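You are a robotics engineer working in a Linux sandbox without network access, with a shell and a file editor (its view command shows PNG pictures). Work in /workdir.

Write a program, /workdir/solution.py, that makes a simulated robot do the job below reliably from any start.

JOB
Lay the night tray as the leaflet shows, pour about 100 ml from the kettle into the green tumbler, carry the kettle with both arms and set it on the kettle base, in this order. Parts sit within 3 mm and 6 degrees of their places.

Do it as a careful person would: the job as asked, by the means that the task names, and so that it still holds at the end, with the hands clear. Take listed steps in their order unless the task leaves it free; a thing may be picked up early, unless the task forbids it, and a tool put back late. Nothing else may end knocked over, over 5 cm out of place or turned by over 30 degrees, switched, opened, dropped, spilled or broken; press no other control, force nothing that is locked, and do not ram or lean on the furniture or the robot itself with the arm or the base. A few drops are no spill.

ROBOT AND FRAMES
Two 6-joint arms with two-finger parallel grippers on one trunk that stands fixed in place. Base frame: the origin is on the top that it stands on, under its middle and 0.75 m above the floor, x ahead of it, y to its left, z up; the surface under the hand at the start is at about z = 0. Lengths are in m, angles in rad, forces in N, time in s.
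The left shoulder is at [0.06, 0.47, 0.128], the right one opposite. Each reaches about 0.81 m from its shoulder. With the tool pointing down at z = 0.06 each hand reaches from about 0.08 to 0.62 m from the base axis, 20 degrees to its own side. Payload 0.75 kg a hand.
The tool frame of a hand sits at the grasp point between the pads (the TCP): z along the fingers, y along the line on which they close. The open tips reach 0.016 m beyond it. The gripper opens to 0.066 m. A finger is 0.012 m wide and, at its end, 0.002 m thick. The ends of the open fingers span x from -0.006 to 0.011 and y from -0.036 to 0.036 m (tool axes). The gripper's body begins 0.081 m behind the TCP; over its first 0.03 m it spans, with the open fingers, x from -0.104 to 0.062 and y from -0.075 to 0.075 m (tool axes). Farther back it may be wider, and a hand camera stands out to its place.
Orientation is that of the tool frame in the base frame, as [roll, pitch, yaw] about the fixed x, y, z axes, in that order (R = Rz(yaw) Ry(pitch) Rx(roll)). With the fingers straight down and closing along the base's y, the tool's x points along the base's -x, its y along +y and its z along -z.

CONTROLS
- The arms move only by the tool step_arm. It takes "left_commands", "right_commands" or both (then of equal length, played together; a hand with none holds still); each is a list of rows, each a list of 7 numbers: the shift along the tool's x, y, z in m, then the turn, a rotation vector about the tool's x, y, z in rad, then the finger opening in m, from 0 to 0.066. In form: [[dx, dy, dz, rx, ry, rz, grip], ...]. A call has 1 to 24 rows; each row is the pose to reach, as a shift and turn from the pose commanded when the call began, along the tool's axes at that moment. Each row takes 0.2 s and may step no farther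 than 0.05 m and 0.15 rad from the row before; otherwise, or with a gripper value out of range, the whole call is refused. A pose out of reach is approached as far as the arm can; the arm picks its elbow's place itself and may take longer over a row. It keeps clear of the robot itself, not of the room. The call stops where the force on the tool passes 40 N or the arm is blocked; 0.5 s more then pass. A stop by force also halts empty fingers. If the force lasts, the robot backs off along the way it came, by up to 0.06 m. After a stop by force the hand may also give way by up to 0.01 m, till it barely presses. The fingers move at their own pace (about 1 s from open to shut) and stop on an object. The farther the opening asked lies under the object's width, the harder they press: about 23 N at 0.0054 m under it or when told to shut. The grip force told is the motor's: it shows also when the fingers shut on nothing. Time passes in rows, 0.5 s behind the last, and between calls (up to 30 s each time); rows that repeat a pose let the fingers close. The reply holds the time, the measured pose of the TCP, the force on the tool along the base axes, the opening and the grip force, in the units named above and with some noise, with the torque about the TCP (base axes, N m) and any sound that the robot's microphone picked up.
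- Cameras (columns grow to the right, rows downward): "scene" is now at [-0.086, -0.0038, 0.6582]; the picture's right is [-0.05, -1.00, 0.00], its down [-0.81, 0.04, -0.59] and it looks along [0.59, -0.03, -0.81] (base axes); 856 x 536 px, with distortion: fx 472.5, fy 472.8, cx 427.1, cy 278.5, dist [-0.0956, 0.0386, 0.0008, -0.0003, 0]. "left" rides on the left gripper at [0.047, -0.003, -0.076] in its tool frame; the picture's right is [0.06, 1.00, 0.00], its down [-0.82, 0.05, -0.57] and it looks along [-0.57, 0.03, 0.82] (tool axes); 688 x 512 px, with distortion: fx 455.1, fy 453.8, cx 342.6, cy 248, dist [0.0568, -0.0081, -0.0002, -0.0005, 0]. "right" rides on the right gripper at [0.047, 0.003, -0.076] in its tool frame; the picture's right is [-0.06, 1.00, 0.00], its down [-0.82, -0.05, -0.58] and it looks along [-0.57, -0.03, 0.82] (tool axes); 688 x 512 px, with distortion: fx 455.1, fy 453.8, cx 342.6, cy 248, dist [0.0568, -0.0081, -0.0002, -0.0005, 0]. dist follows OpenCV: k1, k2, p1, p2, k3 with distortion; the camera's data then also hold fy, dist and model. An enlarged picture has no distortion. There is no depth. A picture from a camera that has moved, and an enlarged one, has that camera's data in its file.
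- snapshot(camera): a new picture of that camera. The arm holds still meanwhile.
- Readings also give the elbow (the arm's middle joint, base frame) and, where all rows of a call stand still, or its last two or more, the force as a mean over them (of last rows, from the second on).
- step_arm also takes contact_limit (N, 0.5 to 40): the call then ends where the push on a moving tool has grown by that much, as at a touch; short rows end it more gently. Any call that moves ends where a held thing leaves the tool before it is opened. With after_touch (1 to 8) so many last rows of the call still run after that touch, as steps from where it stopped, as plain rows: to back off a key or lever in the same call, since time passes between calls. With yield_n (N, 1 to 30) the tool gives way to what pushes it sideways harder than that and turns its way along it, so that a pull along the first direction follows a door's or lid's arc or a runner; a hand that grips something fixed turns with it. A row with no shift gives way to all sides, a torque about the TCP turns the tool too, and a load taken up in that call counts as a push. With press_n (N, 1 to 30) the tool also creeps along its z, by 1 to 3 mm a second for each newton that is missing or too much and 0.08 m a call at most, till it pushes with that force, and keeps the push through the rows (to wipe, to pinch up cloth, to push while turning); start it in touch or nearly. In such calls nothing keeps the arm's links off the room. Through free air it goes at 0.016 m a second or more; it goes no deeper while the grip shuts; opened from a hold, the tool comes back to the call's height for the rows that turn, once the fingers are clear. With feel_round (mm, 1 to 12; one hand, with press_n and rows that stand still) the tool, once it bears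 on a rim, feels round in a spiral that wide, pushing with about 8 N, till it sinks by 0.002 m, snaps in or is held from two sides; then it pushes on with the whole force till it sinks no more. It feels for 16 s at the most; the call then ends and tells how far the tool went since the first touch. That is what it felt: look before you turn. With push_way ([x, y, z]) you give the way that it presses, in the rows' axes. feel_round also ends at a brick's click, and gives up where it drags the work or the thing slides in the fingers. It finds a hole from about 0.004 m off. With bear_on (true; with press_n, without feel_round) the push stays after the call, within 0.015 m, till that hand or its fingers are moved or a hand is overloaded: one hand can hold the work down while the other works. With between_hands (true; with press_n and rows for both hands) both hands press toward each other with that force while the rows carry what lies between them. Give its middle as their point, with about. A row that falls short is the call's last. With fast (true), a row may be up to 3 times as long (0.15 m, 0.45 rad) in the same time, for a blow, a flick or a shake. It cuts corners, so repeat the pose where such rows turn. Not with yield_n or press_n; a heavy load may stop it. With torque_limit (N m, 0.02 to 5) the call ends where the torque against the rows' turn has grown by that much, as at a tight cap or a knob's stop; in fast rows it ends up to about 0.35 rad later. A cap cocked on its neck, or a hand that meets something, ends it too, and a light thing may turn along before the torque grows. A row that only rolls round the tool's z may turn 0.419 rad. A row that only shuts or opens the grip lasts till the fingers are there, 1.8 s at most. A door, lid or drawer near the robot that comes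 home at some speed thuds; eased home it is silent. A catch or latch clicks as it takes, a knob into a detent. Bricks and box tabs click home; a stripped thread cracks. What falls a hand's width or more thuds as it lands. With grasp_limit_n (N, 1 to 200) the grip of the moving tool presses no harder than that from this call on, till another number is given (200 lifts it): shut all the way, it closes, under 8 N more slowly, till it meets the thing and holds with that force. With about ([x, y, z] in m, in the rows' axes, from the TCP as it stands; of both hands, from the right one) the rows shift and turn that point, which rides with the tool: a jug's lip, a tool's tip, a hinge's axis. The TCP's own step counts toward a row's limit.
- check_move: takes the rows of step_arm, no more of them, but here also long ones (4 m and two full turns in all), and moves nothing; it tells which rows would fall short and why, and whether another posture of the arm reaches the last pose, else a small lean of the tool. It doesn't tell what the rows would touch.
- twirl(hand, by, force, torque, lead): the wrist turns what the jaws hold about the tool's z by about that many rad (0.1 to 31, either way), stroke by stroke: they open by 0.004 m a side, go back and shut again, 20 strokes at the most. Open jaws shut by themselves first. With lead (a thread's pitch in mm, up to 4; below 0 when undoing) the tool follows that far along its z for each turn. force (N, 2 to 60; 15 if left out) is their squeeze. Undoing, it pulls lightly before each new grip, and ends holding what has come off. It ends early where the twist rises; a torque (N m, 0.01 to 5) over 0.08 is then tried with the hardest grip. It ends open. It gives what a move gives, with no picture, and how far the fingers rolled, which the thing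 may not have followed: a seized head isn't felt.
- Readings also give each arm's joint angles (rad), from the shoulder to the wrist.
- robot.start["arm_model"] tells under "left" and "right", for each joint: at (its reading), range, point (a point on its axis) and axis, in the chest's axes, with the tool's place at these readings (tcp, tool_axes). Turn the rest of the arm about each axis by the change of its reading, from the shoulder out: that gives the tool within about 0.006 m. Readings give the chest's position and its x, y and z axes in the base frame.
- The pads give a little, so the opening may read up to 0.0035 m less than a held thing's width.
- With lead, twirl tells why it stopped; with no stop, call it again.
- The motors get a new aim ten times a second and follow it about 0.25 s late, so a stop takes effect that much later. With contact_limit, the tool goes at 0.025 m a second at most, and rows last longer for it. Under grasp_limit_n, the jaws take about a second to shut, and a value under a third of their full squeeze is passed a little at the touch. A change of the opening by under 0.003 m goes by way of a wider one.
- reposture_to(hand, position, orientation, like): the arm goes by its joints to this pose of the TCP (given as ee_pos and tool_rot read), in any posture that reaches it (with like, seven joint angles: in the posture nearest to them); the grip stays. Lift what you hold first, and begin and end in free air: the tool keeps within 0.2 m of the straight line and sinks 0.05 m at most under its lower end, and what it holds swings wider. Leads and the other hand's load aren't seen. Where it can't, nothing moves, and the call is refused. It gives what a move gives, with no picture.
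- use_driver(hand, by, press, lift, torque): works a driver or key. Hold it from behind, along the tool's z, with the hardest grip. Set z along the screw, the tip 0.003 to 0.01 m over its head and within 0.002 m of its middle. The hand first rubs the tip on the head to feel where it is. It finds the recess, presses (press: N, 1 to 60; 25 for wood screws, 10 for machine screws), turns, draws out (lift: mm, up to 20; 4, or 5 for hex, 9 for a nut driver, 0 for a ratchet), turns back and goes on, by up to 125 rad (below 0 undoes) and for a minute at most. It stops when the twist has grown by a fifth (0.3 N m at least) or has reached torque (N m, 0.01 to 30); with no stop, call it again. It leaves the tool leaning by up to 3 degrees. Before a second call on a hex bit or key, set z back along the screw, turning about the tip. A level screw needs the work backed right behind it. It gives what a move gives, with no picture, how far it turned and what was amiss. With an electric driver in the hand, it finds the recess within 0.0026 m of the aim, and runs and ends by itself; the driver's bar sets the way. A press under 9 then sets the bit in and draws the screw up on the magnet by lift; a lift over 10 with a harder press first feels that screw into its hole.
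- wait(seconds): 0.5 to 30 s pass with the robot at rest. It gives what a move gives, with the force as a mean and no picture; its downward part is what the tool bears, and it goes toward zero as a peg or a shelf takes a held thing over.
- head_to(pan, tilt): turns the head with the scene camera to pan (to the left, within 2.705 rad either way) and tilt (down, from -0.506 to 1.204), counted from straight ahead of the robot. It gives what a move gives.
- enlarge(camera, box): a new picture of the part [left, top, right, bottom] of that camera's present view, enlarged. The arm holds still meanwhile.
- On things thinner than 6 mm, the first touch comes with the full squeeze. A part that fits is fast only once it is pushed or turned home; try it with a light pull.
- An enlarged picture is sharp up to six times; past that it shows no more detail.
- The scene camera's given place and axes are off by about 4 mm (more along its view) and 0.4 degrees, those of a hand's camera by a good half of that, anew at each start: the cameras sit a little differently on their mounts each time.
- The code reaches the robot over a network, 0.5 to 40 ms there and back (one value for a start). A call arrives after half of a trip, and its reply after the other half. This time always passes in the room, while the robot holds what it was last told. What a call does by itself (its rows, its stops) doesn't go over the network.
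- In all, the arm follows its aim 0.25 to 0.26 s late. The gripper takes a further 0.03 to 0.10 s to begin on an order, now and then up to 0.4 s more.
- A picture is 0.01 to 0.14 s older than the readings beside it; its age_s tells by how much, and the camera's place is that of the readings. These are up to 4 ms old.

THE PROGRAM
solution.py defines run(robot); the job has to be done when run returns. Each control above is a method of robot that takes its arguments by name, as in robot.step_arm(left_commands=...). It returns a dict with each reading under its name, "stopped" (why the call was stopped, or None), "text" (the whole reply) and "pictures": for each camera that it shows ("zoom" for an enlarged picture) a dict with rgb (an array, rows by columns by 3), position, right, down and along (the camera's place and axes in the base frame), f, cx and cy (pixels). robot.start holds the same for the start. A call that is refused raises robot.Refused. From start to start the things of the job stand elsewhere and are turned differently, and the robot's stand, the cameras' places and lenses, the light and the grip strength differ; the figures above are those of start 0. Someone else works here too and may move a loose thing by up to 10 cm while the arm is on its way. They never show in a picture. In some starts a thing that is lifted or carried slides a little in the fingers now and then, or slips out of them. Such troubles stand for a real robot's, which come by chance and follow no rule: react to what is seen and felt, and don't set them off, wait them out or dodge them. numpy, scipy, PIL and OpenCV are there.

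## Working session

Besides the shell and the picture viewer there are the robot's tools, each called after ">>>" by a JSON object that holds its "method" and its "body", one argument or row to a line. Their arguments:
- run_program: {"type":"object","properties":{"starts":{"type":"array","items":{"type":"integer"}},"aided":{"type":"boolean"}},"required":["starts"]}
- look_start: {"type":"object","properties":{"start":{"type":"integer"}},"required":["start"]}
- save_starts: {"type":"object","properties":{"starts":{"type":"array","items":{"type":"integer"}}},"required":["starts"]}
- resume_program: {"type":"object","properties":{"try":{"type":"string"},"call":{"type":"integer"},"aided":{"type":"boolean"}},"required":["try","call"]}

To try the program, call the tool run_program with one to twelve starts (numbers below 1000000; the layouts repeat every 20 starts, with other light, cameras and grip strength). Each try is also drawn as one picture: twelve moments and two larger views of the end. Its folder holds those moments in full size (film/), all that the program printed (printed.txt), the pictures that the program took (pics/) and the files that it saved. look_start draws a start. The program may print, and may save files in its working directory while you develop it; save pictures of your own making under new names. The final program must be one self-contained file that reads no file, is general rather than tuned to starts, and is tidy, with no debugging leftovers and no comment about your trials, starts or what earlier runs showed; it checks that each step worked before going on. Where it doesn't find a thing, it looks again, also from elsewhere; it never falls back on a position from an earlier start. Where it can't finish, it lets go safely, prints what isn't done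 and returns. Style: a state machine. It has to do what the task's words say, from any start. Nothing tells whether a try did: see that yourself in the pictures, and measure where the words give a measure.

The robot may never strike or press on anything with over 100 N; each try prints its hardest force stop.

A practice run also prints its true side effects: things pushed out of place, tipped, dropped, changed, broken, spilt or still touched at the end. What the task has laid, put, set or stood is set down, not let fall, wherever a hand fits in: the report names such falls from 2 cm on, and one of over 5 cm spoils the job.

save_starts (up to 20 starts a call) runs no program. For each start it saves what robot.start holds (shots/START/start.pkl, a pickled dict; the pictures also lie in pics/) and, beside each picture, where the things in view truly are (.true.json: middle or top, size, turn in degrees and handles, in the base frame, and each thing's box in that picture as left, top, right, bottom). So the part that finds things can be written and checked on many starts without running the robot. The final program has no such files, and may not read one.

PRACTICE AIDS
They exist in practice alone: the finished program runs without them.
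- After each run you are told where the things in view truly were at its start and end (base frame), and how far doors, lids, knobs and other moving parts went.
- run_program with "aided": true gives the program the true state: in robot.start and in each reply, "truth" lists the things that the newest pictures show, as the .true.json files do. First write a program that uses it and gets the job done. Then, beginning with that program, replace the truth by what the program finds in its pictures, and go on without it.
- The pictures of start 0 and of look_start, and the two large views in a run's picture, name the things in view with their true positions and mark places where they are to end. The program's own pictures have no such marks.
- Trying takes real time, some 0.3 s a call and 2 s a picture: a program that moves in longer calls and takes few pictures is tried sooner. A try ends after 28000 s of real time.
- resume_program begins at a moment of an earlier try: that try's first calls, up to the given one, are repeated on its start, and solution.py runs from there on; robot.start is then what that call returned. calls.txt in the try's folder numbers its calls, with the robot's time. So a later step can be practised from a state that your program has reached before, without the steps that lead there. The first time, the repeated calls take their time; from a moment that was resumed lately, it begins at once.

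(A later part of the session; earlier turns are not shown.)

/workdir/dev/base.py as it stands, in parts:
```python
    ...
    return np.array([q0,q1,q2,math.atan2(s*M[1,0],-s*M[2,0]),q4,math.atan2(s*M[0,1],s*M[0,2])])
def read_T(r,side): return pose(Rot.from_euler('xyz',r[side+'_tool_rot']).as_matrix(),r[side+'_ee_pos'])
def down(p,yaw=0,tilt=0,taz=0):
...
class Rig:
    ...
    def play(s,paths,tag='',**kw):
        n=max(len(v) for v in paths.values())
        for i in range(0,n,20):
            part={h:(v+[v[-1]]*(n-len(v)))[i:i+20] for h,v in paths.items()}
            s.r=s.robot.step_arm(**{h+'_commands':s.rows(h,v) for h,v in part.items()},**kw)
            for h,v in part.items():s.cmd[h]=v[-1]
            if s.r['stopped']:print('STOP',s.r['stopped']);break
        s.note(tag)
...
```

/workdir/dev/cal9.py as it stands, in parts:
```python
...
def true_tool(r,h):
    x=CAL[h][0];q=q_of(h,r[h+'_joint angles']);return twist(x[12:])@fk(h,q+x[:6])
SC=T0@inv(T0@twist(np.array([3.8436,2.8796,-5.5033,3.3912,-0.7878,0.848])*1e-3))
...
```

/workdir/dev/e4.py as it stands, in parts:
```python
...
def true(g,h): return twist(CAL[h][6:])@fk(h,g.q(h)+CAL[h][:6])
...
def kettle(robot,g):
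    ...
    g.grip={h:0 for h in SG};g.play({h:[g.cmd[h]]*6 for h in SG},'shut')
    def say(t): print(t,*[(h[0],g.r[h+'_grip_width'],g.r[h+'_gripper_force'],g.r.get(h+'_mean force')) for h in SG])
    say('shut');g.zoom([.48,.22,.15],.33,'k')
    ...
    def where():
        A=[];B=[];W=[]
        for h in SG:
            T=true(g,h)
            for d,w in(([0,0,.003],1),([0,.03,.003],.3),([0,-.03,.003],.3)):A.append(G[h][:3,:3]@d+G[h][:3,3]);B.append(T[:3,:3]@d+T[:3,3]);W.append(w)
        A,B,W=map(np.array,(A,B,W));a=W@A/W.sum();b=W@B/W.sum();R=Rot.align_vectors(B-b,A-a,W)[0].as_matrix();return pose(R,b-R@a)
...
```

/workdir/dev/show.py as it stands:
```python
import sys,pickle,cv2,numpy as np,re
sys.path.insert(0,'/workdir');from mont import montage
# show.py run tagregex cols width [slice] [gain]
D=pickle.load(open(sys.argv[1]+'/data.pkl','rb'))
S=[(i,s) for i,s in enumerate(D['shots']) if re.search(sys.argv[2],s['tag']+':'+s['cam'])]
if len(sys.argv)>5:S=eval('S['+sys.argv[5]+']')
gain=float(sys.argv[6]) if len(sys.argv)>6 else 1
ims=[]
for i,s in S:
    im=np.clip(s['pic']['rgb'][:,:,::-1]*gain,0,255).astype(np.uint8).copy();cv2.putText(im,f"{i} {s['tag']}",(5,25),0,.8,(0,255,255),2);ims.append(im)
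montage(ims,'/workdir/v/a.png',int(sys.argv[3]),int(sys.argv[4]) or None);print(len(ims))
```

```bash
cd /workdir; cat > /tmp/a.py <<'E'
import json,glob,numpy as np
P={'green tumbler':'tum','camomile tin':'tin','mini honey jar':'jar','card holder':'hol','good night card':'card','bamboo night tray':'tray'}
names=set()
for k in range(20):
    th={}
    allt=[]
    for f in glob.glob(f'shots/{k}/pics/*.true.json'):
        for o in json.load(open(f))['things']:
            key=(o['name'],tuple(o['centre']))
            if key not in th: th[key]=o
    s=f'{k:2d} '
    for o in th.values(): names.add(o['name'])
    for n,sh in P.items():
        for (nm,c),o in th.items():
            if nm==n: s+=f"{sh}({c[0]*1e3:.0f},{c[1]*1e3:.0f},y{o['yaw']:.0f}{',t%d'%o['tilt'] if o['tilt'] else ''}) "
    for (nm,c),o in th.items():
        if nm=='kettle base':s+=f'K({c[0]*1e3:.0f},{c[1]*1e3:.0f}) '
        if 'leaflet' in nm:s+=f"L({c[0]*1e3:.0f},{c[1]*1e3:.0f},{o['yaw']:.0f}) "
    print(s)
print(names)
for o in th.values():
    if o['name'] not in P:print({k:v for k,v in o.items() if k in('name','centre','size','yaw')})
E
python /tmp/a.py; python dev/show.py runs/006_start9 all 2 856 ":4" 1.4
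```

```text
 0 tum(333,-34,y-134) tin(130,8,y-178) jar(560,103,y165) hol(246,-75,y1) card(305,-220,y-90) tray(254,171,y-93) K(483,285) 
 1 tum(105,-55,y80,t88) tin(273,-153,y100) jar(366,-284,y-135) hol(225,-270,y-90) card(305,-270,y-90) tray(223,114,y-87) K(483,235) L(512,-325,-90) 
 2 tum(287,-131,y178) tin(167,-136,y-139,t10) jar(427,-95,y-15) hol(292,-219,y8) card(305,-320,y-90) tray(261,71,y-98) K(483,185) L(512,-375,-90) 
 3 tum(296,-121,y175) tin(228,-210,y144) jar(171,-140,y-167,t14) hol(370,-342,y-104) card(305,-320,y-90) tray(265,66,y-92) K(483,185) 
 4 tum(393,16,y102) tin(372,-206,y-33,t10) jar(129,4,y-88) hol(221,-118,y-8) card(305,-220,y-90) tray(257,171,y-90) K(483,285) 
 5 tum(31,-108,y-106) tin(323,-443,y77) jar(371,-111,y-129) hol(284,-161,y57) card(255,-370,y-90) tray(199,16,y-97) K(434,135) 
 6 tum(92,93,y-42) tin(201,-128,y162) jar(242,-58,y-66) hol(444,-52,y-43) card(305,-270,y-90) tray(264,123,y-89) K(483,235) L(512,-325,-90) 
 7 tum(160,-43,y118,t10) tin(372,-85,y-164) jar(363,-185,y66,t10) hol(225,-220,y-90) card(305,-220,y-90) tray(270,155,y-103) K(483,285) 
 8 tum(434,-79,y-86,t88) tin(370,-185,y92) jar(240,-129,y-85) hol(362,-389,y20) card(305,-270,y-90) tray(270,121,y-94) K(483,235) L(512,-325,-90) 
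 9 tum(304,-26,y-169) tin(464,47,y31) jar(157,80,y143) hol(225,-220,y-90) card(305,-220,y-90) tray(260,160,y-90) K(483,285) 
10 tum(51,-202,y-20) tin(322,-188,y-82) jar(358,-112,y-104) hol(319,-292,y-54,t23) card(255,-320,y-90) tray(170,76,y-109) K(433,185) L(462,-377,-90) 
11 tum(436,-135,y-78,t88) tin(267,-124,y-123) jar(153,-194,y107) hol(172,-123,y174,t10) card(305,-320,y-90) tray(220,145,y-5) K(483,185) L(512,-375,-90) 
12 tum(152,-45,y-1) tin(464,-23,y113) jar(365,-163,y147) hol(89,-166,y41) card(305,-320,y-90) tray(260,60,y-90) K(483,185) L(512,-375,-90) 
13 tum(91,-106,y-101,t88) tin(126,0,y162) jar(372,-220,y-102) hol(360,-95,y-3,t10) card(305,-320,y-90) tray(269,76,y-87) K(483,185) L(512,-375,-90) 
14 tum(257,-70,y135) tin(137,-30,y7) jar(468,87,y-161) hol(225,-220,y-90) card(305,-220,y-90) tray(266,161,y-86) K(483,285) L(500,-275,-91) 
15 tum(275,-113,y-105) tin(366,-239,y-166,t14) jar(161,-96,y-110) hol(82,-202,y-90) card(305,-320,y-90) tray(249,75,y-85) K(483,185) L(512,-375,-90) 
16 tum(374,-144,y30) tin(116,-220,y114,t17) jar(272,-256,y-149) hol(278,-180,y34) card(255,-370,y-90) tray(190,10,y-82) K(434,135) 
17 tum(131,120,y-68) tin(101,15,y152) jar(379,-59,y89,t90) hol(387,-258,y-90) card(305,-220,y-90) tray(260,160,y-90) K(483,285) L(512,-275,-90) 
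18 tum(268,-103,y112) tin(370,-29,y-135,t9) jar(109,-32,y33) hol(201,-62,y-86) card(305,-220,y-90) tray(228,171,y-77) K(483,285) 
19 tum(265,-90,y-90) tin(388,-107,y133,t89) jar(365,-60,y-43) hol(347,-365,y95) card(305,-270,y-90) tray(225,111,y-102) K(483,235) L(512,-325,-90) 
{'mug', 'camomile tin', 'good night card', 'lid', 'glass', 'kettle lid', 'still water bottle', 'hair dryer', 'bamboo night tray', 'card holder', 'night board', 'teaspoon', 'coiled cord', 'kettle', 'sugar pot', 'kettle base', 'mini honey jar', 'red cloth', 'hair dryer switch', 'spray trigger', 'night tray leaflet', 'green tumbler', 'kettle switch', 'spray bottle'}
{'name': 'kettle', 'centre': [0.482, 0.208, 0.108], 'size': [0.211, 0.156, 0.185], 'yaw': -93.0}
{'name': 'kettle base', 'centre': [0.483, 0.235, 0.012], 'size': [0.166, 0.166, 0.024], 'yaw': -93.0}
{'name': 'kettle switch', 'centre': [0.478, 0.134, 0.197]}
{'name': 'kettle lid', 'centre': [0.484, 0.236, 0.192]}
{'name': 'mug', 'centre': [0.26, -0.495, 0.043], 'size': [0.108, 0.074, 0.085], 'yaw': -125.0}
{'name': 'lid', 'centre': [0.535, -0.67, 0.21], 'size': [0.032, 0.032, 0.013], 'yaw': -80.0}
{'name': 'mug', 'centre': [0.3, -0.635, 0.043], 'size': [0.108, 0.074, 0.085], 'yaw': -140.0}
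{'name': 'night tray leaflet', 'centre': [0.512, -0.325, 0.133], 'size': [0.42, 0.193, 0.265], 'yaw': -90.0}
{'name': 'sugar pot', 'centre': [0.425, -0.595, 0.021], 'size': [0.084, 0.082, 0.042], 'yaw': -90.0}
{'name': 'still water bottle', 'centre': [0.535, -0.67, 0.107], 'size': [0.064, 0.064, 0.213], 'yaw': -80.0}
4
```

View /workdir/v/a.png

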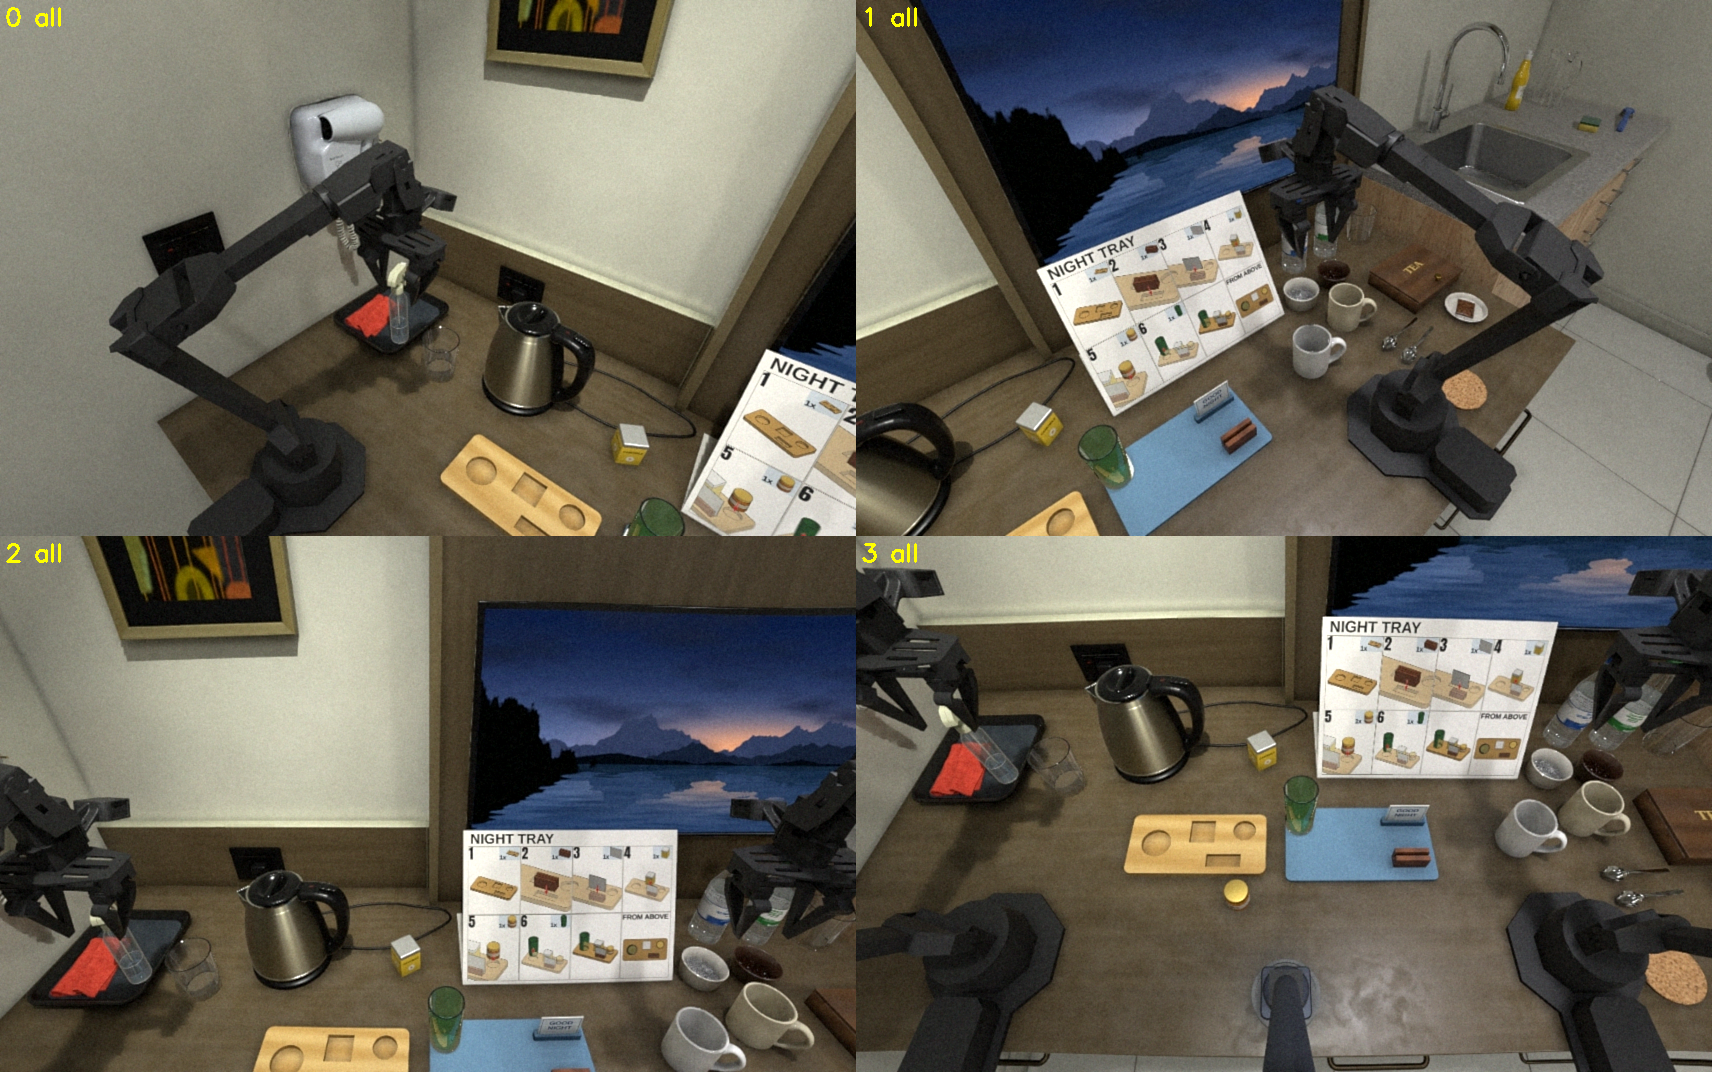

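```bash
cd /workdir; python dev/show.py runs/006_start9 near 4 500 ":" 1.2
```

```text
15
```

View /workdir/v/a.png

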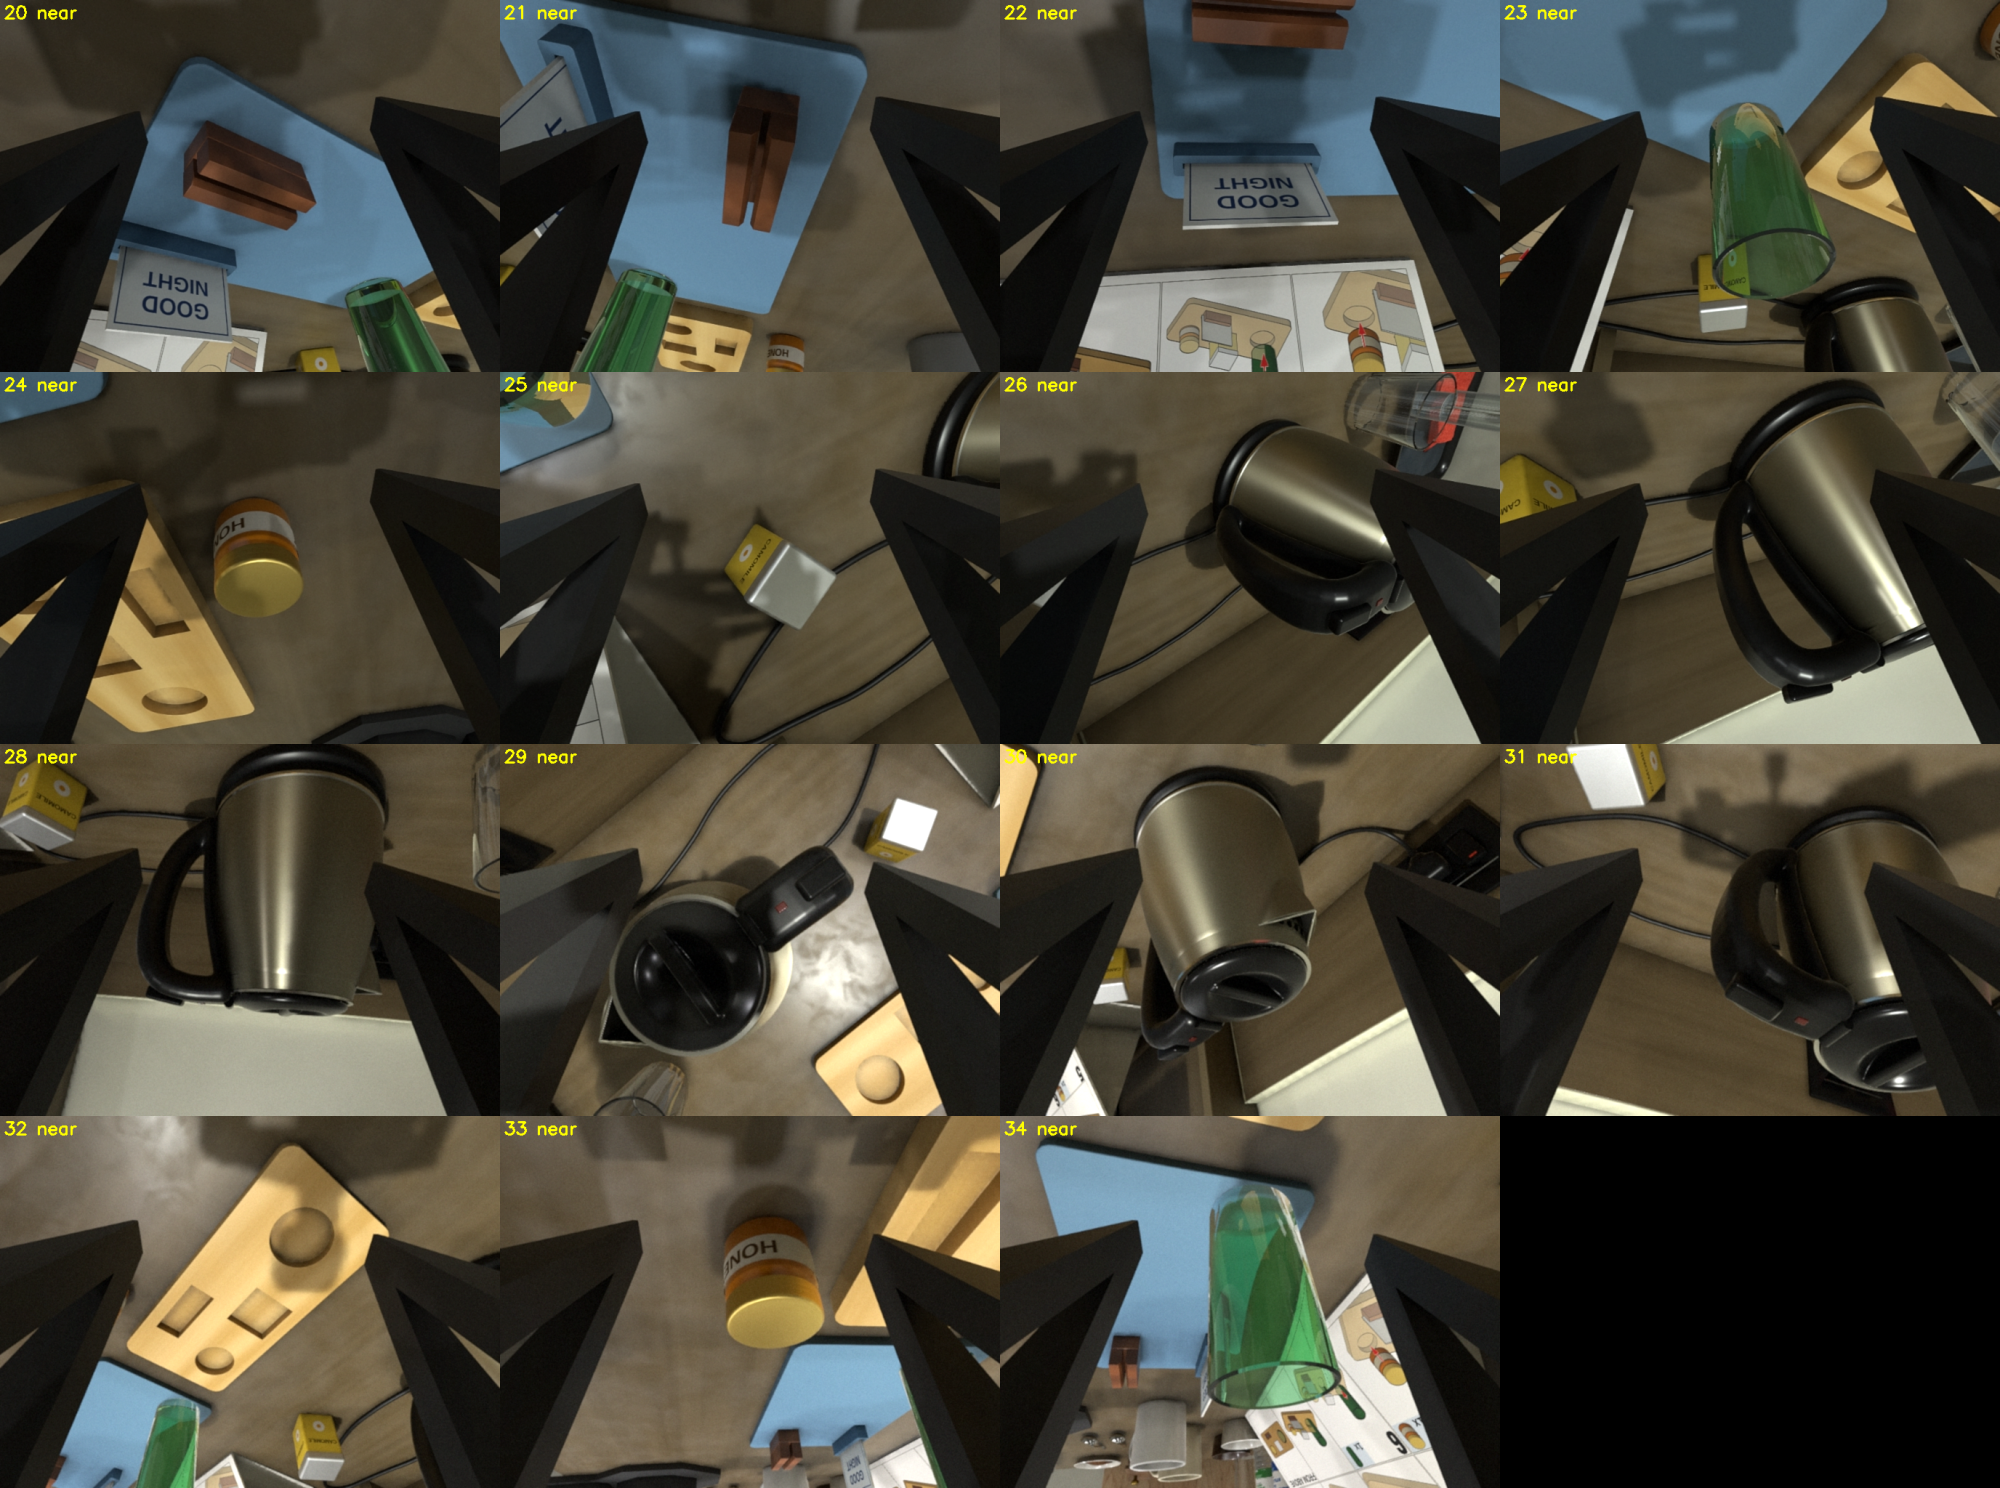

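```bash
mkdir -p /workdir/src; cd /workdir; ls src; cat > src/a_geometry.py <<'E'
"""Lay the night tray, pour 100 ml into its tumbler and set the kettle back with both arms.

Poses are 4 x 4 matrices in the base frame, and most geometry takes whole arrays of them.
"""
import itertools
import math

import cv2
import numpy as np
from scipy.spatial.transform import Rotation

MM = 1e-3
DEG = math.pi / 180
X, Y, Z = np.eye(3)


class Trouble(Exception):
    """A step did not work out."""


# ---------------------------------------------------------------------------------- geometry

def mm(*values):
    return np.array(values, float) * MM


def norm(v):
    return np.linalg.norm(v, axis=-1)


def unit(v):
    return v / (norm(v)[..., None] + 1e-12)


def dot(a, b):
    return (a * b).sum(-1)


def wrap(angle):
    return (angle + math.pi) % (2 * math.pi) - math.pi


def heading(v):
    return np.arctan2(v[..., 1], v[..., 0])


def shift(p):
    p = np.asarray(p, float)
    pose = np.tile(np.eye(4), p.shape[:-1] + (1, 1))
    pose[..., :3, 3] = p
    return pose


def spin(axis, angle=1.0):
    """The pose that turns by the rotation vector axis * angle."""
    v = np.asarray(axis, float) * np.asarray(angle, float)[..., None]
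    pose = shift(np.zeros(v.shape))
    pose[..., :3, :3] = Rotation.from_rotvec(v.reshape(-1, 3)).as_matrix().reshape(v.shape + (3,))
    return pose


def frame(origin, z, y):
    """The pose with this z axis and a y axis as near to y as can be."""
    z = unit(np.asarray(z, float))
    x = unit(np.cross(y, z))
    pose = shift(origin + 0 * x)
    pose[..., :3, :3] = np.stack([x, np.cross(z, x), z + 0 * x], -1)
    return pose


def origin(pose):
    return pose[..., :3, 3]


def turning(pose):
    """The pose without its shift."""
    return shift(-origin(pose)) @ pose


def inverse(pose):
    return np.swapaxes(turning(pose), -1, -2) @ shift(-origin(pose))


def about(point, motion):
    return shift(point) @ motion @ shift(-np.asarray(point))


def turned(pose, vectors):
    return vectors @ np.swapaxes(pose[..., :3, :3], -1, -2)


def placed(pose, points):
    points = np.asarray(points, float)
    return turned(pose, points) + (origin(pose) if points.ndim == 1 else origin(pose)[..., None, :])


def twist(x):
    """The pose of a shift x[:3] and a rotation vector x[3:]."""
    return shift(x[..., :3]) @ spin(x[..., 3:])


def untwist(pose):
    turn = Rotation.from_matrix(pose[..., :3, :3].reshape(-1, 3, 3)).as_rotvec()
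    return np.concatenate([origin(pose), turn.reshape(origin(pose).shape)], -1)


def between(a, b, count):
    """Poses on the straight way from a (left out) to b."""
    share = np.arange(1, count + 1) / count
    way = untwist(inverse(a) @ b)
    return a @ twist(share[:, None] * way)


def lean(pose):
    return np.arccos(np.clip(pose[..., 2, 2], -1, 1))


def levelled(pose):
    """The pose turned the short way until its z points up."""
    return shift(origin(pose)) @ spin(unit(np.cross(pose[..., :3, 2], Z)), lean(pose)) @ turning(pose)


def circle(count):
    angle = (np.arange(count) + 0.5) * 2 * math.pi / count
    return np.stack([np.cos(angle), np.sin(angle), 0 * angle], -1)


def lattice(low, high, spacing):
    """Points on the faces of a box."""
    axes = [np.linspace(a, b, 1 + max(1, math.ceil((b - a) / spacing))) for a, b in zip(low, high)]
    points = np.array(list(itertools.product(*axes)))
    return points[((points == low) | (points == high)).any(1)]


class Solid:
    """A box, or the upright cylinder that fills it."""

    def __init__(self, low, high, is_round=False, pose=np.eye(4)):
        self.low, self.high, self.is_round, self.pose = np.array(low), np.array(high), is_round, pose

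    def at(self, pose):
        return Solid(self.low, self.high, self.is_round, pose @ self.pose)

    def distance(self, points):
        half = (self.high - self.low) / 2
        local = np.abs(placed(inverse(self.pose), points) - self.low - half)
        if self.is_round:
            beyond = [np.hypot(local[..., 0], local[..., 1]) - half[0], local[..., 2] - half[2]]
        else:
            beyond = [local[..., k] - half[k] for k in range(3)]
        outside = np.sqrt(sum(np.maximum(b, 0) ** 2 for b in beyond))
        return outside + np.minimum(np.maximum.reduce(beyond), 0)

    def points(self, spacing=1.0):
        if not self.is_round:
            return placed(self.pose, lattice(self.low, self.high, spacing))
        half = (self.high - self.low) / 2
        heights = np.linspace(-half[2], half[2], 1 + math.ceil(2 * half[2] / spacing))
        rings = circle(20) * half[0] + heights[:, None, None] * Z
        return placed(self.pose, rings.reshape(-1, 3) + self.low + half)


def block(length, width, bottom, top, x=0, y=0):
    """A box from measures in mm."""
    return Solid(mm(x - length / 2, y - width / 2, bottom), mm(x + length / 2, y + width / 2, top))


def drum(radius, bottom, top):
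    """A cylinder from measures in mm."""
    return Solid(mm(-radius, -radius, bottom), mm(radius, radius, top), True)


def clearance(points, solids, radii=0.0):
    """The least distance from each set of balls to the solids."""
    least = np.full(points.shape[:-2], 1.0)
    for solid in solids:
        least = np.minimum(least, (solid.distance(points) - radii).min(-1))
    return least

E
cat > src/b_robot.py <<'E'

# ---------------------------------------------------------------------------------- the arms

UPPER_ARM, FOREARM, HAND = mm(59.55, 0, 300), 0.3, 0.1997
REACH = 0.594
JOINT_LOW = np.array([-2.0, -1.1, 0.25, -2.85, 0.22, -2.85])
JOINT_HIGH = np.array([2.0, 1.18, 2.75, 2.85, 2.14, 2.85])
OPEN = 0.066

# A joint rests off its aim by its give times its load, and trails it by its drag.
GIVE = mm(6.3, 2.3, 1.6, 14, 10, 70)
DRAG = mm(0.8, 4.5, 1.2, 1.2, 1.5, 1.0)
DRAG_BY_LOAD = mm(0.5, 1.2, 0.8, 1, 1, 0)

# Cuts through a finger in mm: z, least x, greatest x, inner y and outer y beyond the half opening.
FINGER = np.array([(16, -4, 9, 0, 2), (5, -8, 11, 1, 7), (-6, -12, 13, 2, 13), (-19, -18, 16, 3, 20),
                   (-34, -25, 19, 5, 26), (-52, -33, 28, 7, 28), (-77, -33, 28, 7, 28)]) * MM
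HAND_SOLIDS = [block(68, 150, -103, -77, x=-4), block(20, 20, -98, -78, x=53),
               block(82, 56, -142, -98, x=-79)]
HAND_POINTS = np.vstack([solid.points(0.03) for solid in HAND_SOLIDS])
TRUNK = [drum(22, 0, 700), drum(45, 0, 30)] + [
    solid.at(shift([0.06, y, 0])) for y in (-0.47, 0.47) for solid in (drum(115, 0, 20), drum(65, 0, 160))]


def fingers(opening):
    """Corner points of both fingers in the tool frame, as [finger, cut, corner]."""
    z, x0, x1, inner, outer = FINGER.T
    one = np.stack([np.stack([x, y + opening / 2, z], -1) for x in (x0, x1) for y in (inner, outer)], 1)
    return np.stack([one, one * [1, -1, 1]])


def ideal_links(q):
    """The frames of the six joints and of the tool, seen from the shoulder."""
    waist = spin(Z, q[..., 0])
    upper = waist @ spin(Y, q[..., 1])
    fore = upper @ shift(UPPER_ARM) @ spin(Y, q[..., 2] - math.pi / 2)
    rolled = fore @ shift(FOREARM * X) @ spin(X, q[..., 3])
    bent = rolled @ spin(Y, q[..., 4])
    hand = bent @ spin(X, q[..., 5])
    tool = hand @ shift(HAND * X) @ spin(Y, math.pi / 2)
    return np.stack([waist, upper, fore, rolled, bent, hand, tool], -3)


def ideal_joints(tool):
    """The joint angles that bring the tool there (wrist bent downward), and the arm's stretch."""
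    wrist = origin(tool) - HAND * tool[..., :3, 2]
    upper, stretch = norm(UPPER_ARM), norm(wrist)
    crook = math.atan2(UPPER_ARM[0], UPPER_ARM[2])
    at_shoulder = np.arccos(np.clip((upper ** 2 + stretch ** 2 - FOREARM ** 2) / (2 * upper * stretch), -1, 1))
    at_elbow = np.arccos(np.clip((upper ** 2 + FOREARM ** 2 - stretch ** 2) / (2 * upper * FOREARM), -1, 1))
    q0 = heading(wrist)
    q1 = np.arccos(wrist[..., 2] / stretch) - at_shoulder - crook
    q2 = math.pi - at_elbow + crook
    m = spin(Y, math.pi / 2 - q1 - q2) @ spin(Z, -q0) @ tool @ spin(Y, -math.pi / 2)
    return np.stack([q0, q1, q2, np.arctan2(m[..., 1, 0], -m[..., 2, 0]), np.arccos(np.clip(m[..., 0, 0], -1, 1)),
                     np.arctan2(m[..., 0, 1], m[..., 0, 2])], -1), stretch


class Arm:
    """One arm: what its motors read, where it truly is, and what it was last told."""

    def __init__(self, side):
        self.side = side
        self.sign = 1 if side == "right" else -1
        self.shoulder = shift([0.06, -0.47 * self.sign, 0.128])
        self.errors = np.zeros(18)  # of the joints' zeros, of the arm's mount and of its camera's mount
        self.q = self.told = self.aim = None
        self.way = np.ones(6)
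        self.trim = np.zeros(6)
        self.load = np.zeros(3)
        self.grip = self.width = OPEN
        self.squeeze = 0.0

    def read(self, reply):
        angles = np.array(reply[self.side + "_joint angles"])
        self.q = angles[[0, 1, 3, 4, 5, 6]] * [self.sign, 1, 1, self.sign, 1, self.sign]
        self.reading = shift(reply[self.side + "_ee_pos"]) @ spin(
            Rotation.from_euler("xyz", reply[self.side + "_tool_rot"]).as_rotvec())
        exact = ideal_joints(inverse(self.shoulder) @ self.reading)[0]
        if np.abs(exact - self.q).max() < 0.02:
            self.q = exact
        self.width = reply[self.side + "_grip_width"]
        self.squeeze = reply[self.side + "_gripper_force"]

    def ideal_tool(self, q):
        return self.shoulder @ ideal_links(q)[..., 6, :, :]

    def links(self, q, errors=None):
        errors = self.errors if errors is None else errors
        return self.shoulder @ twist(errors[6:12]) @ ideal_links(q + errors[:6])

    def tool(self, q=None):
        return self.links(self.q if q is None else q)[..., 6, :, :]

    def solve(self, tool):
        """Joint readings for true tool poses, and how far (rad) they keep from the arm's limits."""
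        q, stretch = ideal_joints(inverse(self.shoulder @ twist(self.errors[6:12])) @ tool)
        q = q - self.errors[:6]
        room = np.minimum(q - JOINT_LOW, JOINT_HIGH - q).min(-1)
        elbow_out = -np.sin(q[..., 1] + 0.2) * np.sin(q[..., 0]) * self.sign * 0.3
        return q, np.minimum.reduce([room, (REACH - stretch) * 10, (0.09 - elbow_out) * 10])

    def limbs(self, q):
        """Balls that fill the wrist, the forearm and the upper arm."""
        links = self.links(q)
        shoulder, elbow, wrist, tip = (origin(links[..., k, :, :])[..., None, :] for k in (0, 2, 3, 6))
        points = [a + (b - a) * np.linspace(start, end, count)[:, None] for a, b, start, end, count in
                  ((wrist, tip, 0, 0.36, 3), (elbow, wrist, 0, 0.88, 8), (shoulder, elbow, 0.55, 0.85, 3))]
        return np.concatenate(points, -2), np.full(14, 0.04)

    def body(self, q, opening):
        """Balls for all that moves."""
        hand = placed(self.tool(q), np.vstack([fingers(opening).reshape(-1, 3), HAND_POINTS]))
        limbs, radii = self.limbs(q)
        return np.concatenate([hand, limbs], -2), np.r_[np.zeros(hand.shape[-2]), radii]

    def torques(self, q):
        """What the arm's weight and its load put on each joint."""
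        links = self.links(q)
        at = origin(links)
        axes = np.array([links[k, :3, axis] for k, axis in enumerate((2, 1, 1, 0, 1, 0))])
        torque = dot(np.cross(at[6] - at[:6], self.load), axes)
        for start, end, share, weight, joints in ((1, 2, 0.74, 7.8, 2), (2, 3, 0.49, 10.9, 3), (3, 6, 0.52, 11, 5)):
            middle = at[start] + share * (at[end] - at[start])
            torque[:joints] += dot(np.cross(middle - at[:joints], -weight * Z), axes[:joints])
        return torque

    def command(self, q):
        """The pose to ask for so that the soft joints go on to q."""
        moved = np.abs(q - self.aim) > 0.0015
        self.way = np.where(moved, np.sign(q - self.aim), self.way)
        self.aim = np.where(moved, q, self.aim)
        torque = self.torques(q)
        return self.ideal_tool(q + self.trim - GIVE * torque + self.way * (DRAG + DRAG_BY_LOAD * np.abs(torque)))

    def line(self, tool, step, start=None):
        """Joint readings along the straight way to a tool pose, in steps of about this length."""
        start = self.tool(self.aim) if start is None else start
        way = untwist(inverse(start) @ tool)
        count = max(1, math.ceil(max(norm(way[:3]), 0.2 * norm(way[3:])) / step))
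        q, room = self.solve(between(start, tool, count))
        if room.min() < -0.1:
            raise Trouble(f"the {self.side} arm cannot reach along that line")
        return list(q)


class Rig:
    """Moves the arms along lists of joint readings."""

    def __init__(self, robot):
        self.robot = robot
        self.left, self.right = self.arms = Arm("left"), Arm("right")
        self.take(robot.start)
        for arm in self.arms:
            arm.told, arm.aim = arm.reading, arm.q

    def take(self, reply):
        self.reply = reply
        for arm in self.arms:
            arm.read(reply)

    def wait(self, seconds):
        self.take(self.robot.wait(seconds=seconds))

    def reposture(self, arm, q):
        """Goes by the joints; afterwards the commanded pose is known exactly."""
        pose = arm.ideal_tool(q)
        like = np.insert(q * [arm.sign, 1, 1, arm.sign, 1, arm.sign], 2, 0.0)
        self.take(self.robot.reposture_to(
            hand=arm.side, position=origin(pose).tolist(), like=like.tolist(),
            orientation=Rotation.from_matrix(pose[:3, :3]).as_euler("xyz").tolist()))
        arm.told, arm.aim = pose, q

    def play(self, paths, **options):
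        """Runs {arm: list of joint readings}, one a row; the lists are equally long."""
        arms = list(paths)
        poses = [[arm.told for arm in arms]]
        for step in zip(*paths.values()):
            targets = [arm.command(q) for arm, q in zip(arms, step)]
            ways = untwist(inverse(np.array(poses[-1])) @ np.array(targets))
            count = 1 + int(max(norm(ways[:, :3]).max() / 0.048, norm(ways[:, 3:]).max() / 0.14))
            poses += zip(*(between(a, b, count) for a, b in zip(poses[-1], targets)))
        poses = np.array(poses[1:])
        for part in np.array_split(poses, math.ceil(len(poses) / 24)):
            rows = {}
            for k, arm in enumerate(arms):
                steps = untwist(inverse(arm.told) @ part[:, k])
                rows[arm.side + "_commands"] = np.c_[steps, np.full(len(steps), arm.grip)].tolist()
                arm.told = part[-1, k]
            self.take(self.robot.step_arm(**rows, **options))
            if self.reply["stopped"]:
                for arm in arms:
                    arm.told, arm.aim = arm.reading, arm.q
                raise Trouble(self.reply["stopped"])

    def slide(self, arm, tool, step=0.012, **options):
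        """Moves the tool straight to a pose."""
        self.play({arm: arm.line(tool, step)}, **options)

    def swing(self, goals):
        """Moves {arm: joint readings} evenly by the joints, starting and ending gently."""
        span = max(np.abs((q - arm.aim) * [1.6, 1.6, 1.2, 0.8, 0.9, 0.7]).max() for arm, q in goals.items())
        share = np.linspace(0, 1, 3 + int(span / 0.075))[1:]
        share -= 0.12 * np.sin(2 * math.pi * share)
        self.play({arm: [arm.aim + s * (q - arm.aim) for s in share] for arm, q in goals.items()})

    def set_grip(self, arms, opening, **options):
        """Moves only the fingers, and waits till they are there."""
        for arm in arms:
            arm.grip = opening
        rows = {arm.side + "_commands": [[0, 0, 0, 0, 0, 0, opening]] * 3 for arm in arms}
        self.take(self.robot.step_arm(**rows, **options))
        for _ in range(4):
            before = [arm.width for arm in arms]
            self.wait(0.5)
            if max(abs(arm.width - width) for arm, width in zip(arms, before)) < 0.0006:
                break

E
python - <<'E'
exec(open('/workdir/src/a_geometry.py').read()+open('/workdir/src/b_robot.py').read())
import pickle,time
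S=pickle.load(open('/workdir/shots/0/start.pkl','rb'))
for s in('left','right'):
    a=Arm(s);a.read(S);print(a.q,untwist(inverse(a.reading)@a.tool()),a.solve(a.tool()))
q=np.random.rand(20000,6);t=time.time();T=a.tool(q);print(time.time()-t);a.solve(T);print(time.time()-t);p,r=a.body(q,.06);print(time.time()-t,p.shape);clearance(p,TRUNK,r);print(time.time()-t)
t=time.time()
a.aim=a.q
for i in range(100):a.command(a.q)
print((time.time()-t)/100)
E
```

```text
[-5.65018175e-01 -4.17111216e-02  1.14174969e+00  2.04782827e-03
  2.05099589e+00 -5.64465014e-01] [-1.11022302e-16 -5.55111512e-17  1.66533454e-16 -2.46758500e-16
  4.02880144e-16  1.59789702e-16] (array([-5.65018175e-01, -4.17111216e-02,  1.14174969e+00,  2.04782827e-03,
        2.05099589e+00, -5.64465014e-01]), np.float64(0.08900411234041528))
[ 1.74608969e-03 -3.37022076e-01  1.58497292e+00 -1.68966373e-03
  1.90064002e+00 -1.39381860e-03] [ 1.66533454e-16  0.00000000e+00 -5.55111512e-17  6.84010321e-20
 -8.89941643e-17 -1.05140980e-19] (array([ 1.74608969e-03, -3.37022076e-01,  1.58497292e+00, -1.68966373e-03,
        1.90064002e+00, -1.39381860e-03]), np.float64(0.2393599805992368))
0.08327507972717285
0.10500144958496094
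0.4439220428466797 (20000, 160, 3)
2.3854317665100098
0.0006002998352050782
```

```bash
cd /workdir
cat > src/f_kettle.py <<'E'

# ---------------------------------------------------------------------------------- carrying the kettle

# The kettle's frame lies on the table under its axis when it stands on its base; x points to the handle.
KETTLE_WALL = np.array([(78, 20), (76, 60), (70.5, 100), (63, 140), (54, 175), (51, 189)]) * MM
SPOUT = mm(-77, 0, 179)
KETTLE_MIDDLE = mm(3, 0, 80)
KETTLE_WEIGHT = 10.5
KETTLE_BODY = [drum(78, 15, 85), drum(73, 85, 130), drum(65, 130, 170), drum(55, 170, 201),
               block(30, 30, 150, 185, x=-63)]
KETTLE_HANDLE = [block(75, 40, 165, 205, x=85), block(30, 36, 30, 180, x=118)]
KETTLE_POINTS = np.vstack([circle(20) * np.interp(z, *KETTLE_WALL.T[::-1]) + z * Z for z in np.linspace(0.015, 0.189, 10)]
                          + [SPOUT, mm(-66, 0, 162), mm(0, 0, 201), mm(133, 0, 135), mm(122, 0, 60)])
# Places on the handle for each hand: the point, and the way the handle runs there.
HANDLE_PLACES = {"left": [(mm(68, 0, 188), X)],
                 "right": [(mm(119, 0, 105), unit(mm(-14, 0, -99))), (mm(114, 0, 80), unit(mm(-27, 0, -96)))]}
FIRST_TILT, LAST_TILT = 20 * DEG, 72 * DEG


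class Grip:
    """One hand's hold on the handle. The pads let the handle pivot, so the hand need not tilt all the way."""

    def __init__(self, place, swing, pitch, flipped, pivot):
        point, along = place
        across = turned(spin(along, swing), Y)
        self.pose = frame(point, np.cross(across, along), across) @ spin(Y, pitch) @ spin(Z, math.pi * flipped)
        self.pivot = pivot * (-1 if flipped else 1)

    def at(self, tilt):
        return self.pose @ spin(Y, self.pivot * np.minimum(tilt, 45 * DEG))


class Pour:
    """The kettle's way from its base to a tumbler, and the two grips that can follow it."""

    def __init__(self, rig, rest, rim, solids):
        self.rest, self.rim, self.solids = rest, rim, solids
        plans = [self.plan(rig, turn * DEG) for turn in range(-15, 61, 15)]
        cost, self.turn, self.heights, self.grips = min(plans, key=lambda plan: plan[0])
        if not np.isfinite(cost):
            raise Trouble("no way to pour with both hands")

    def pose(self, tilt):
        """The kettle with its spout over the tumbler."""
        facing = spin(Z, self.turn) @ turning(self.rest)
        height = np.interp(tilt, *self.heights)
        spout = self.rim + turned(facing, 0.008 * X) + height[..., None] * Z
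        return shift(spout) @ facing @ spin(Y, -tilt) @ shift(-SPOUT)

    def approach(self):
        """Poses from the base to the start of the pour, with their tilts."""
        lifted, last = shift(0.03 * Z) @ self.rest, self.pose(np.array(FIRST_TILT))
        poses = between(lifted @ shift(KETTLE_MIDDLE), last @ shift(KETTLE_MIDDLE), 12) @ shift(-KETTLE_MIDDLE)
        share = np.arange(1, 13) / 12
        poses[:, 2, 3] += 0.055 * np.sin(math.pi * share)
        poses = np.concatenate([[self.rest, lifted], poses])
        return poses, lean(poses)

    def plan(self, rig, turn):
        tilts = np.linspace(FIRST_TILT, LAST_TILT, 14)
        self.turn, lowest = turn, np.full(len(tilts), 0.25)
        for height in np.arange(0.2, 0.02, -0.005):
            self.heights = tilts, np.full(len(tilts), height)
            points = placed(self.pose(tilts), KETTLE_POINTS)
            free = (clearance(points, self.solids) > 0.016) & (points[..., 2].min(-1) > 0.03)
            lowest[free] = height
        self.heights = tilts, np.maximum.accumulate(lowest[::-1])[::-1]
        poses, first_tilts = self.approach()
        if clearance(placed(poses[1:], KETTLE_POINTS), self.solids).min() < 0.012:
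            return (np.inf,) + 3 * (None,)
        poses, tilts = np.concatenate([poses, self.pose(tilts)]), np.r_[first_tilts, tilts]
        costs, grips = zip(*(self.best_grip(arm, poses, tilts) for arm in rig.arms))
        return sum(costs) + 30 * self.heights[1][6:].mean() + 0.3 * abs(turn), turn, self.heights, dict(zip(rig.arms, grips))

    def best_grip(self, arm, poses, tilts):
        if arm.side == "left":
            choices = itertools.product([0], range(-40, 11, 10), [0, 0.4, 0.8])
        else:
            choices = itertools.product(range(-30, 31, 10), range(-50, 1, 10), [0.4, 0.7, 1, 1.3])
        best = np.inf, None
        for (swing, pitch, pivot), place, flipped in itertools.product(choices, HANDLE_PLACES[arm.side], (0, 1)):
            grip = Grip(place, swing * DEG, pitch * DEG, flipped, pivot)
            held = grip.at(tilts)
            q, room = arm.solve(poses @ held)
            cost = 0.6 * pivot + (swing / 30) ** 2 + 0.08 / (room.min() + 0.03) + 3 * place[0][2]
            if room.min() < 0 or cost > best[0] or np.abs(np.diff(q, axis=0)).max() > 0.6:
                continue
            points, radii = arm.body(q, 0.05)
            gap = min(clearance(points, self.solids + TRUNK[:2], radii).min(), (points[..., 2] - radii).min())
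            own = placed(held, np.vstack([fingers(0.045).reshape(-1, 3), HAND_POINTS]))
            if gap < 0.012 or clearance(own, KETTLE_BODY).min() < 0.002 or clearance(
                    placed(held, HAND_POINTS), KETTLE_HANDLE).min() < 0.012:
                continue
            best = min(best, (cost + 0.02 / gap, grip), key=lambda pair: pair[0])
        return best

E
cat > dev/lib.py <<'E'
import glob,pickle,json,time,sys
for f in sorted(glob.glob('/workdir/src/*.py')): exec(compile(open(f).read(),f,'exec'))
np.set_printoptions(precision=4,suppress=True,linewidth=170)
class Fake:
    def __init__(s,k): s.start=pickle.load(open(f'/workdir/shots/{k}/start.pkl','rb'))
def truth(k):
    th={}
    for f in glob.glob(f'/workdir/shots/{k}/pics/*.true.json'):
        for o in json.load(open(f))['things']: th.setdefault(o['name'],o)
    return th
def flat(o,z=0): return shift([o['centre'][0],o['centre'][1],z])@spin(Z,o['yaw']*DEG)
E
cat > /tmp/a.py <<'E'
exec(open('/workdir/dev/lib.py').read())
for k in [9,0,5,7,10,11,12,16,18,19,2]:
    th=truth(k);rig=Rig(Fake(k));K=flat(th['kettle base']);tr=flat(th['bamboo night tray'])
    L=shift(origin(K)+[.029,-.56,0])@spin(Z,-math.pi/2)
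    sol=[block(250,120,0,15).at(tr),drum(29,5,115).at(tr@shift(mm(-75,0,0))),block(45,45,5,67,8,24).at(tr),block(40,40,5,50,85,26).at(tr),block(70,24,5,82,50,-35).at(tr),
      block(420,60,0,282,0,30).at(L@shift(mm(0,-96,0))@spin(X,-20*DEG)),drum(40,0,100).at(shift(origin(K)+[-.078,.159,0]))]
    t=time.time()
    try:p=Pour(rig,K,placed(tr,mm(-75,0,115)),sol)
    except Trouble as e:print(k,e);continue
    print(k,'turn',round(p.turn/DEG),'h',(p.heights[1]*1e3).round()[::2],round(time.time()-t,1))
    poses,tl=p.approach();ts=np.linspace(FIRST_TILT,LAST_TILT,14);poses=np.concatenate([poses,p.pose(ts)]);tl=np.r_[tl,ts]
    for a,g in p.grips.items():
        q,room=a.solve(poses@g.at(tl));print('   ',a.side,origin(g.pose),g.pose[:3,2],'x',g.pose[:3,0].round(1),g.pivot,'room',room.min().round(2),q[0].round(2),q[-4].round(2))
E
python /tmp/a.py
```

```text
9 turn 15 h [130. 125. 110.  90.  70.  45.  25.] 1.2
    left [0.068 0.    0.188] [ 0.  0. -1.] x [-1.  0.  0.] 0 room 0.17 [-0.54  0.48  1.03  0.    1.64  1.08] [-0.65 -0.43  2.12 -0.93  0.78  1.17]
    right [0.119 0.    0.105] [-0.9406  0.3368 -0.0424] x [ 0.  -0.1 -1. ] -0.7 room 0.14 [ 0.93  1.04  0.93  2.51  0.43 -2.51] [ 1.05  0.21  1.45  0.67  0.53 -1.08]
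0 turn 15 h [130. 120. 105.  85.  65.  40.  25.] 1.2
    left [0.068 0.    0.188] [ 0.  0. -1.] x [-1.  0.  0.] 0 room 0.19 [-0.54  0.48  1.03  0.    1.64  1.08] [-0.62 -0.46  2.16 -0.95  0.8   1.21]
    right [0.119 0.    0.105] [-0.9406  0.3368 -0.0424] x [ 0.  -0.1 -1. ] -0.7 room 0.14 [ 0.93  1.04  0.93  2.51  0.43 -2.51] [ 1.07  0.24  1.42  0.65  0.51 -1.06]
5 no way to pour with both hands
7 turn 30 h [125. 115. 100.  70.  40.  25.  25.] 0.9
    left [0.068 0.    0.188] [ 0.  0. -1.] x [-1.  0.  0.] 0 room 0.06 [-0.54  0.48  1.03  0.    1.64  1.08] [-0.7  -0.38  2.15 -0.79  0.5   0.93]
    right [0.119 0.    0.105] [-0.9406  0.3368 -0.0424] x [ 0.  -0.1 -1. ] -1 room 0.14 [ 0.93  1.04  0.93  2.51  0.43 -2.51] [ 0.81  0.49  1.22  1.35  0.92 -1.83]
10 no way to pour with both hands
11 no way to pour with both hands
12 no way to pour with both hands
16 no way to pour with both hands
18 turn 15 h [130. 125. 115. 100.  85.  65.  45.] 1.3
    left [0.068 0.    0.188] [ 0.  0. -1.] x [-1.  0.  0.] 0 room 0.05 [-0.54  0.48  1.03  0.    1.64  1.08] [-0.78 -0.59  2.16 -0.76  0.76  0.93]
    right [0.119 0.    0.105] [-0.9406  0.3368 -0.0424] x [ 0.  -0.1 -1. ] -0.7 room 0.11 [ 0.93  1.04  0.93  2.51  0.43 -2.51] [ 1.17  0.16  1.45  0.46  0.51 -0.83]
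19 turn 15 h [130. 115. 105.  85.  55.  35.  25.] 1.9
    left [0.068 0.    0.188] [ 0.1736  0.     -0.9848] x [1.  0.  0.2] 0 room 0.04 [-0.57  0.52  0.97 -0.15  1.57 -2.09] [-0.84 -0.38  2.22 -1.34  0.51 -1.64]
    right [0.114 0.    0.08 ] [-0.9003  0.133  -0.4145] x [ 0.4 -0.1 -0.9] -0.7 room 0.24 [ 0.83  0.94  0.95  1.27  0.52 -1.42] [ 1.02  0.16  1.39  0.34  1.01 -0.77]
2 no way to pour with both hands
```

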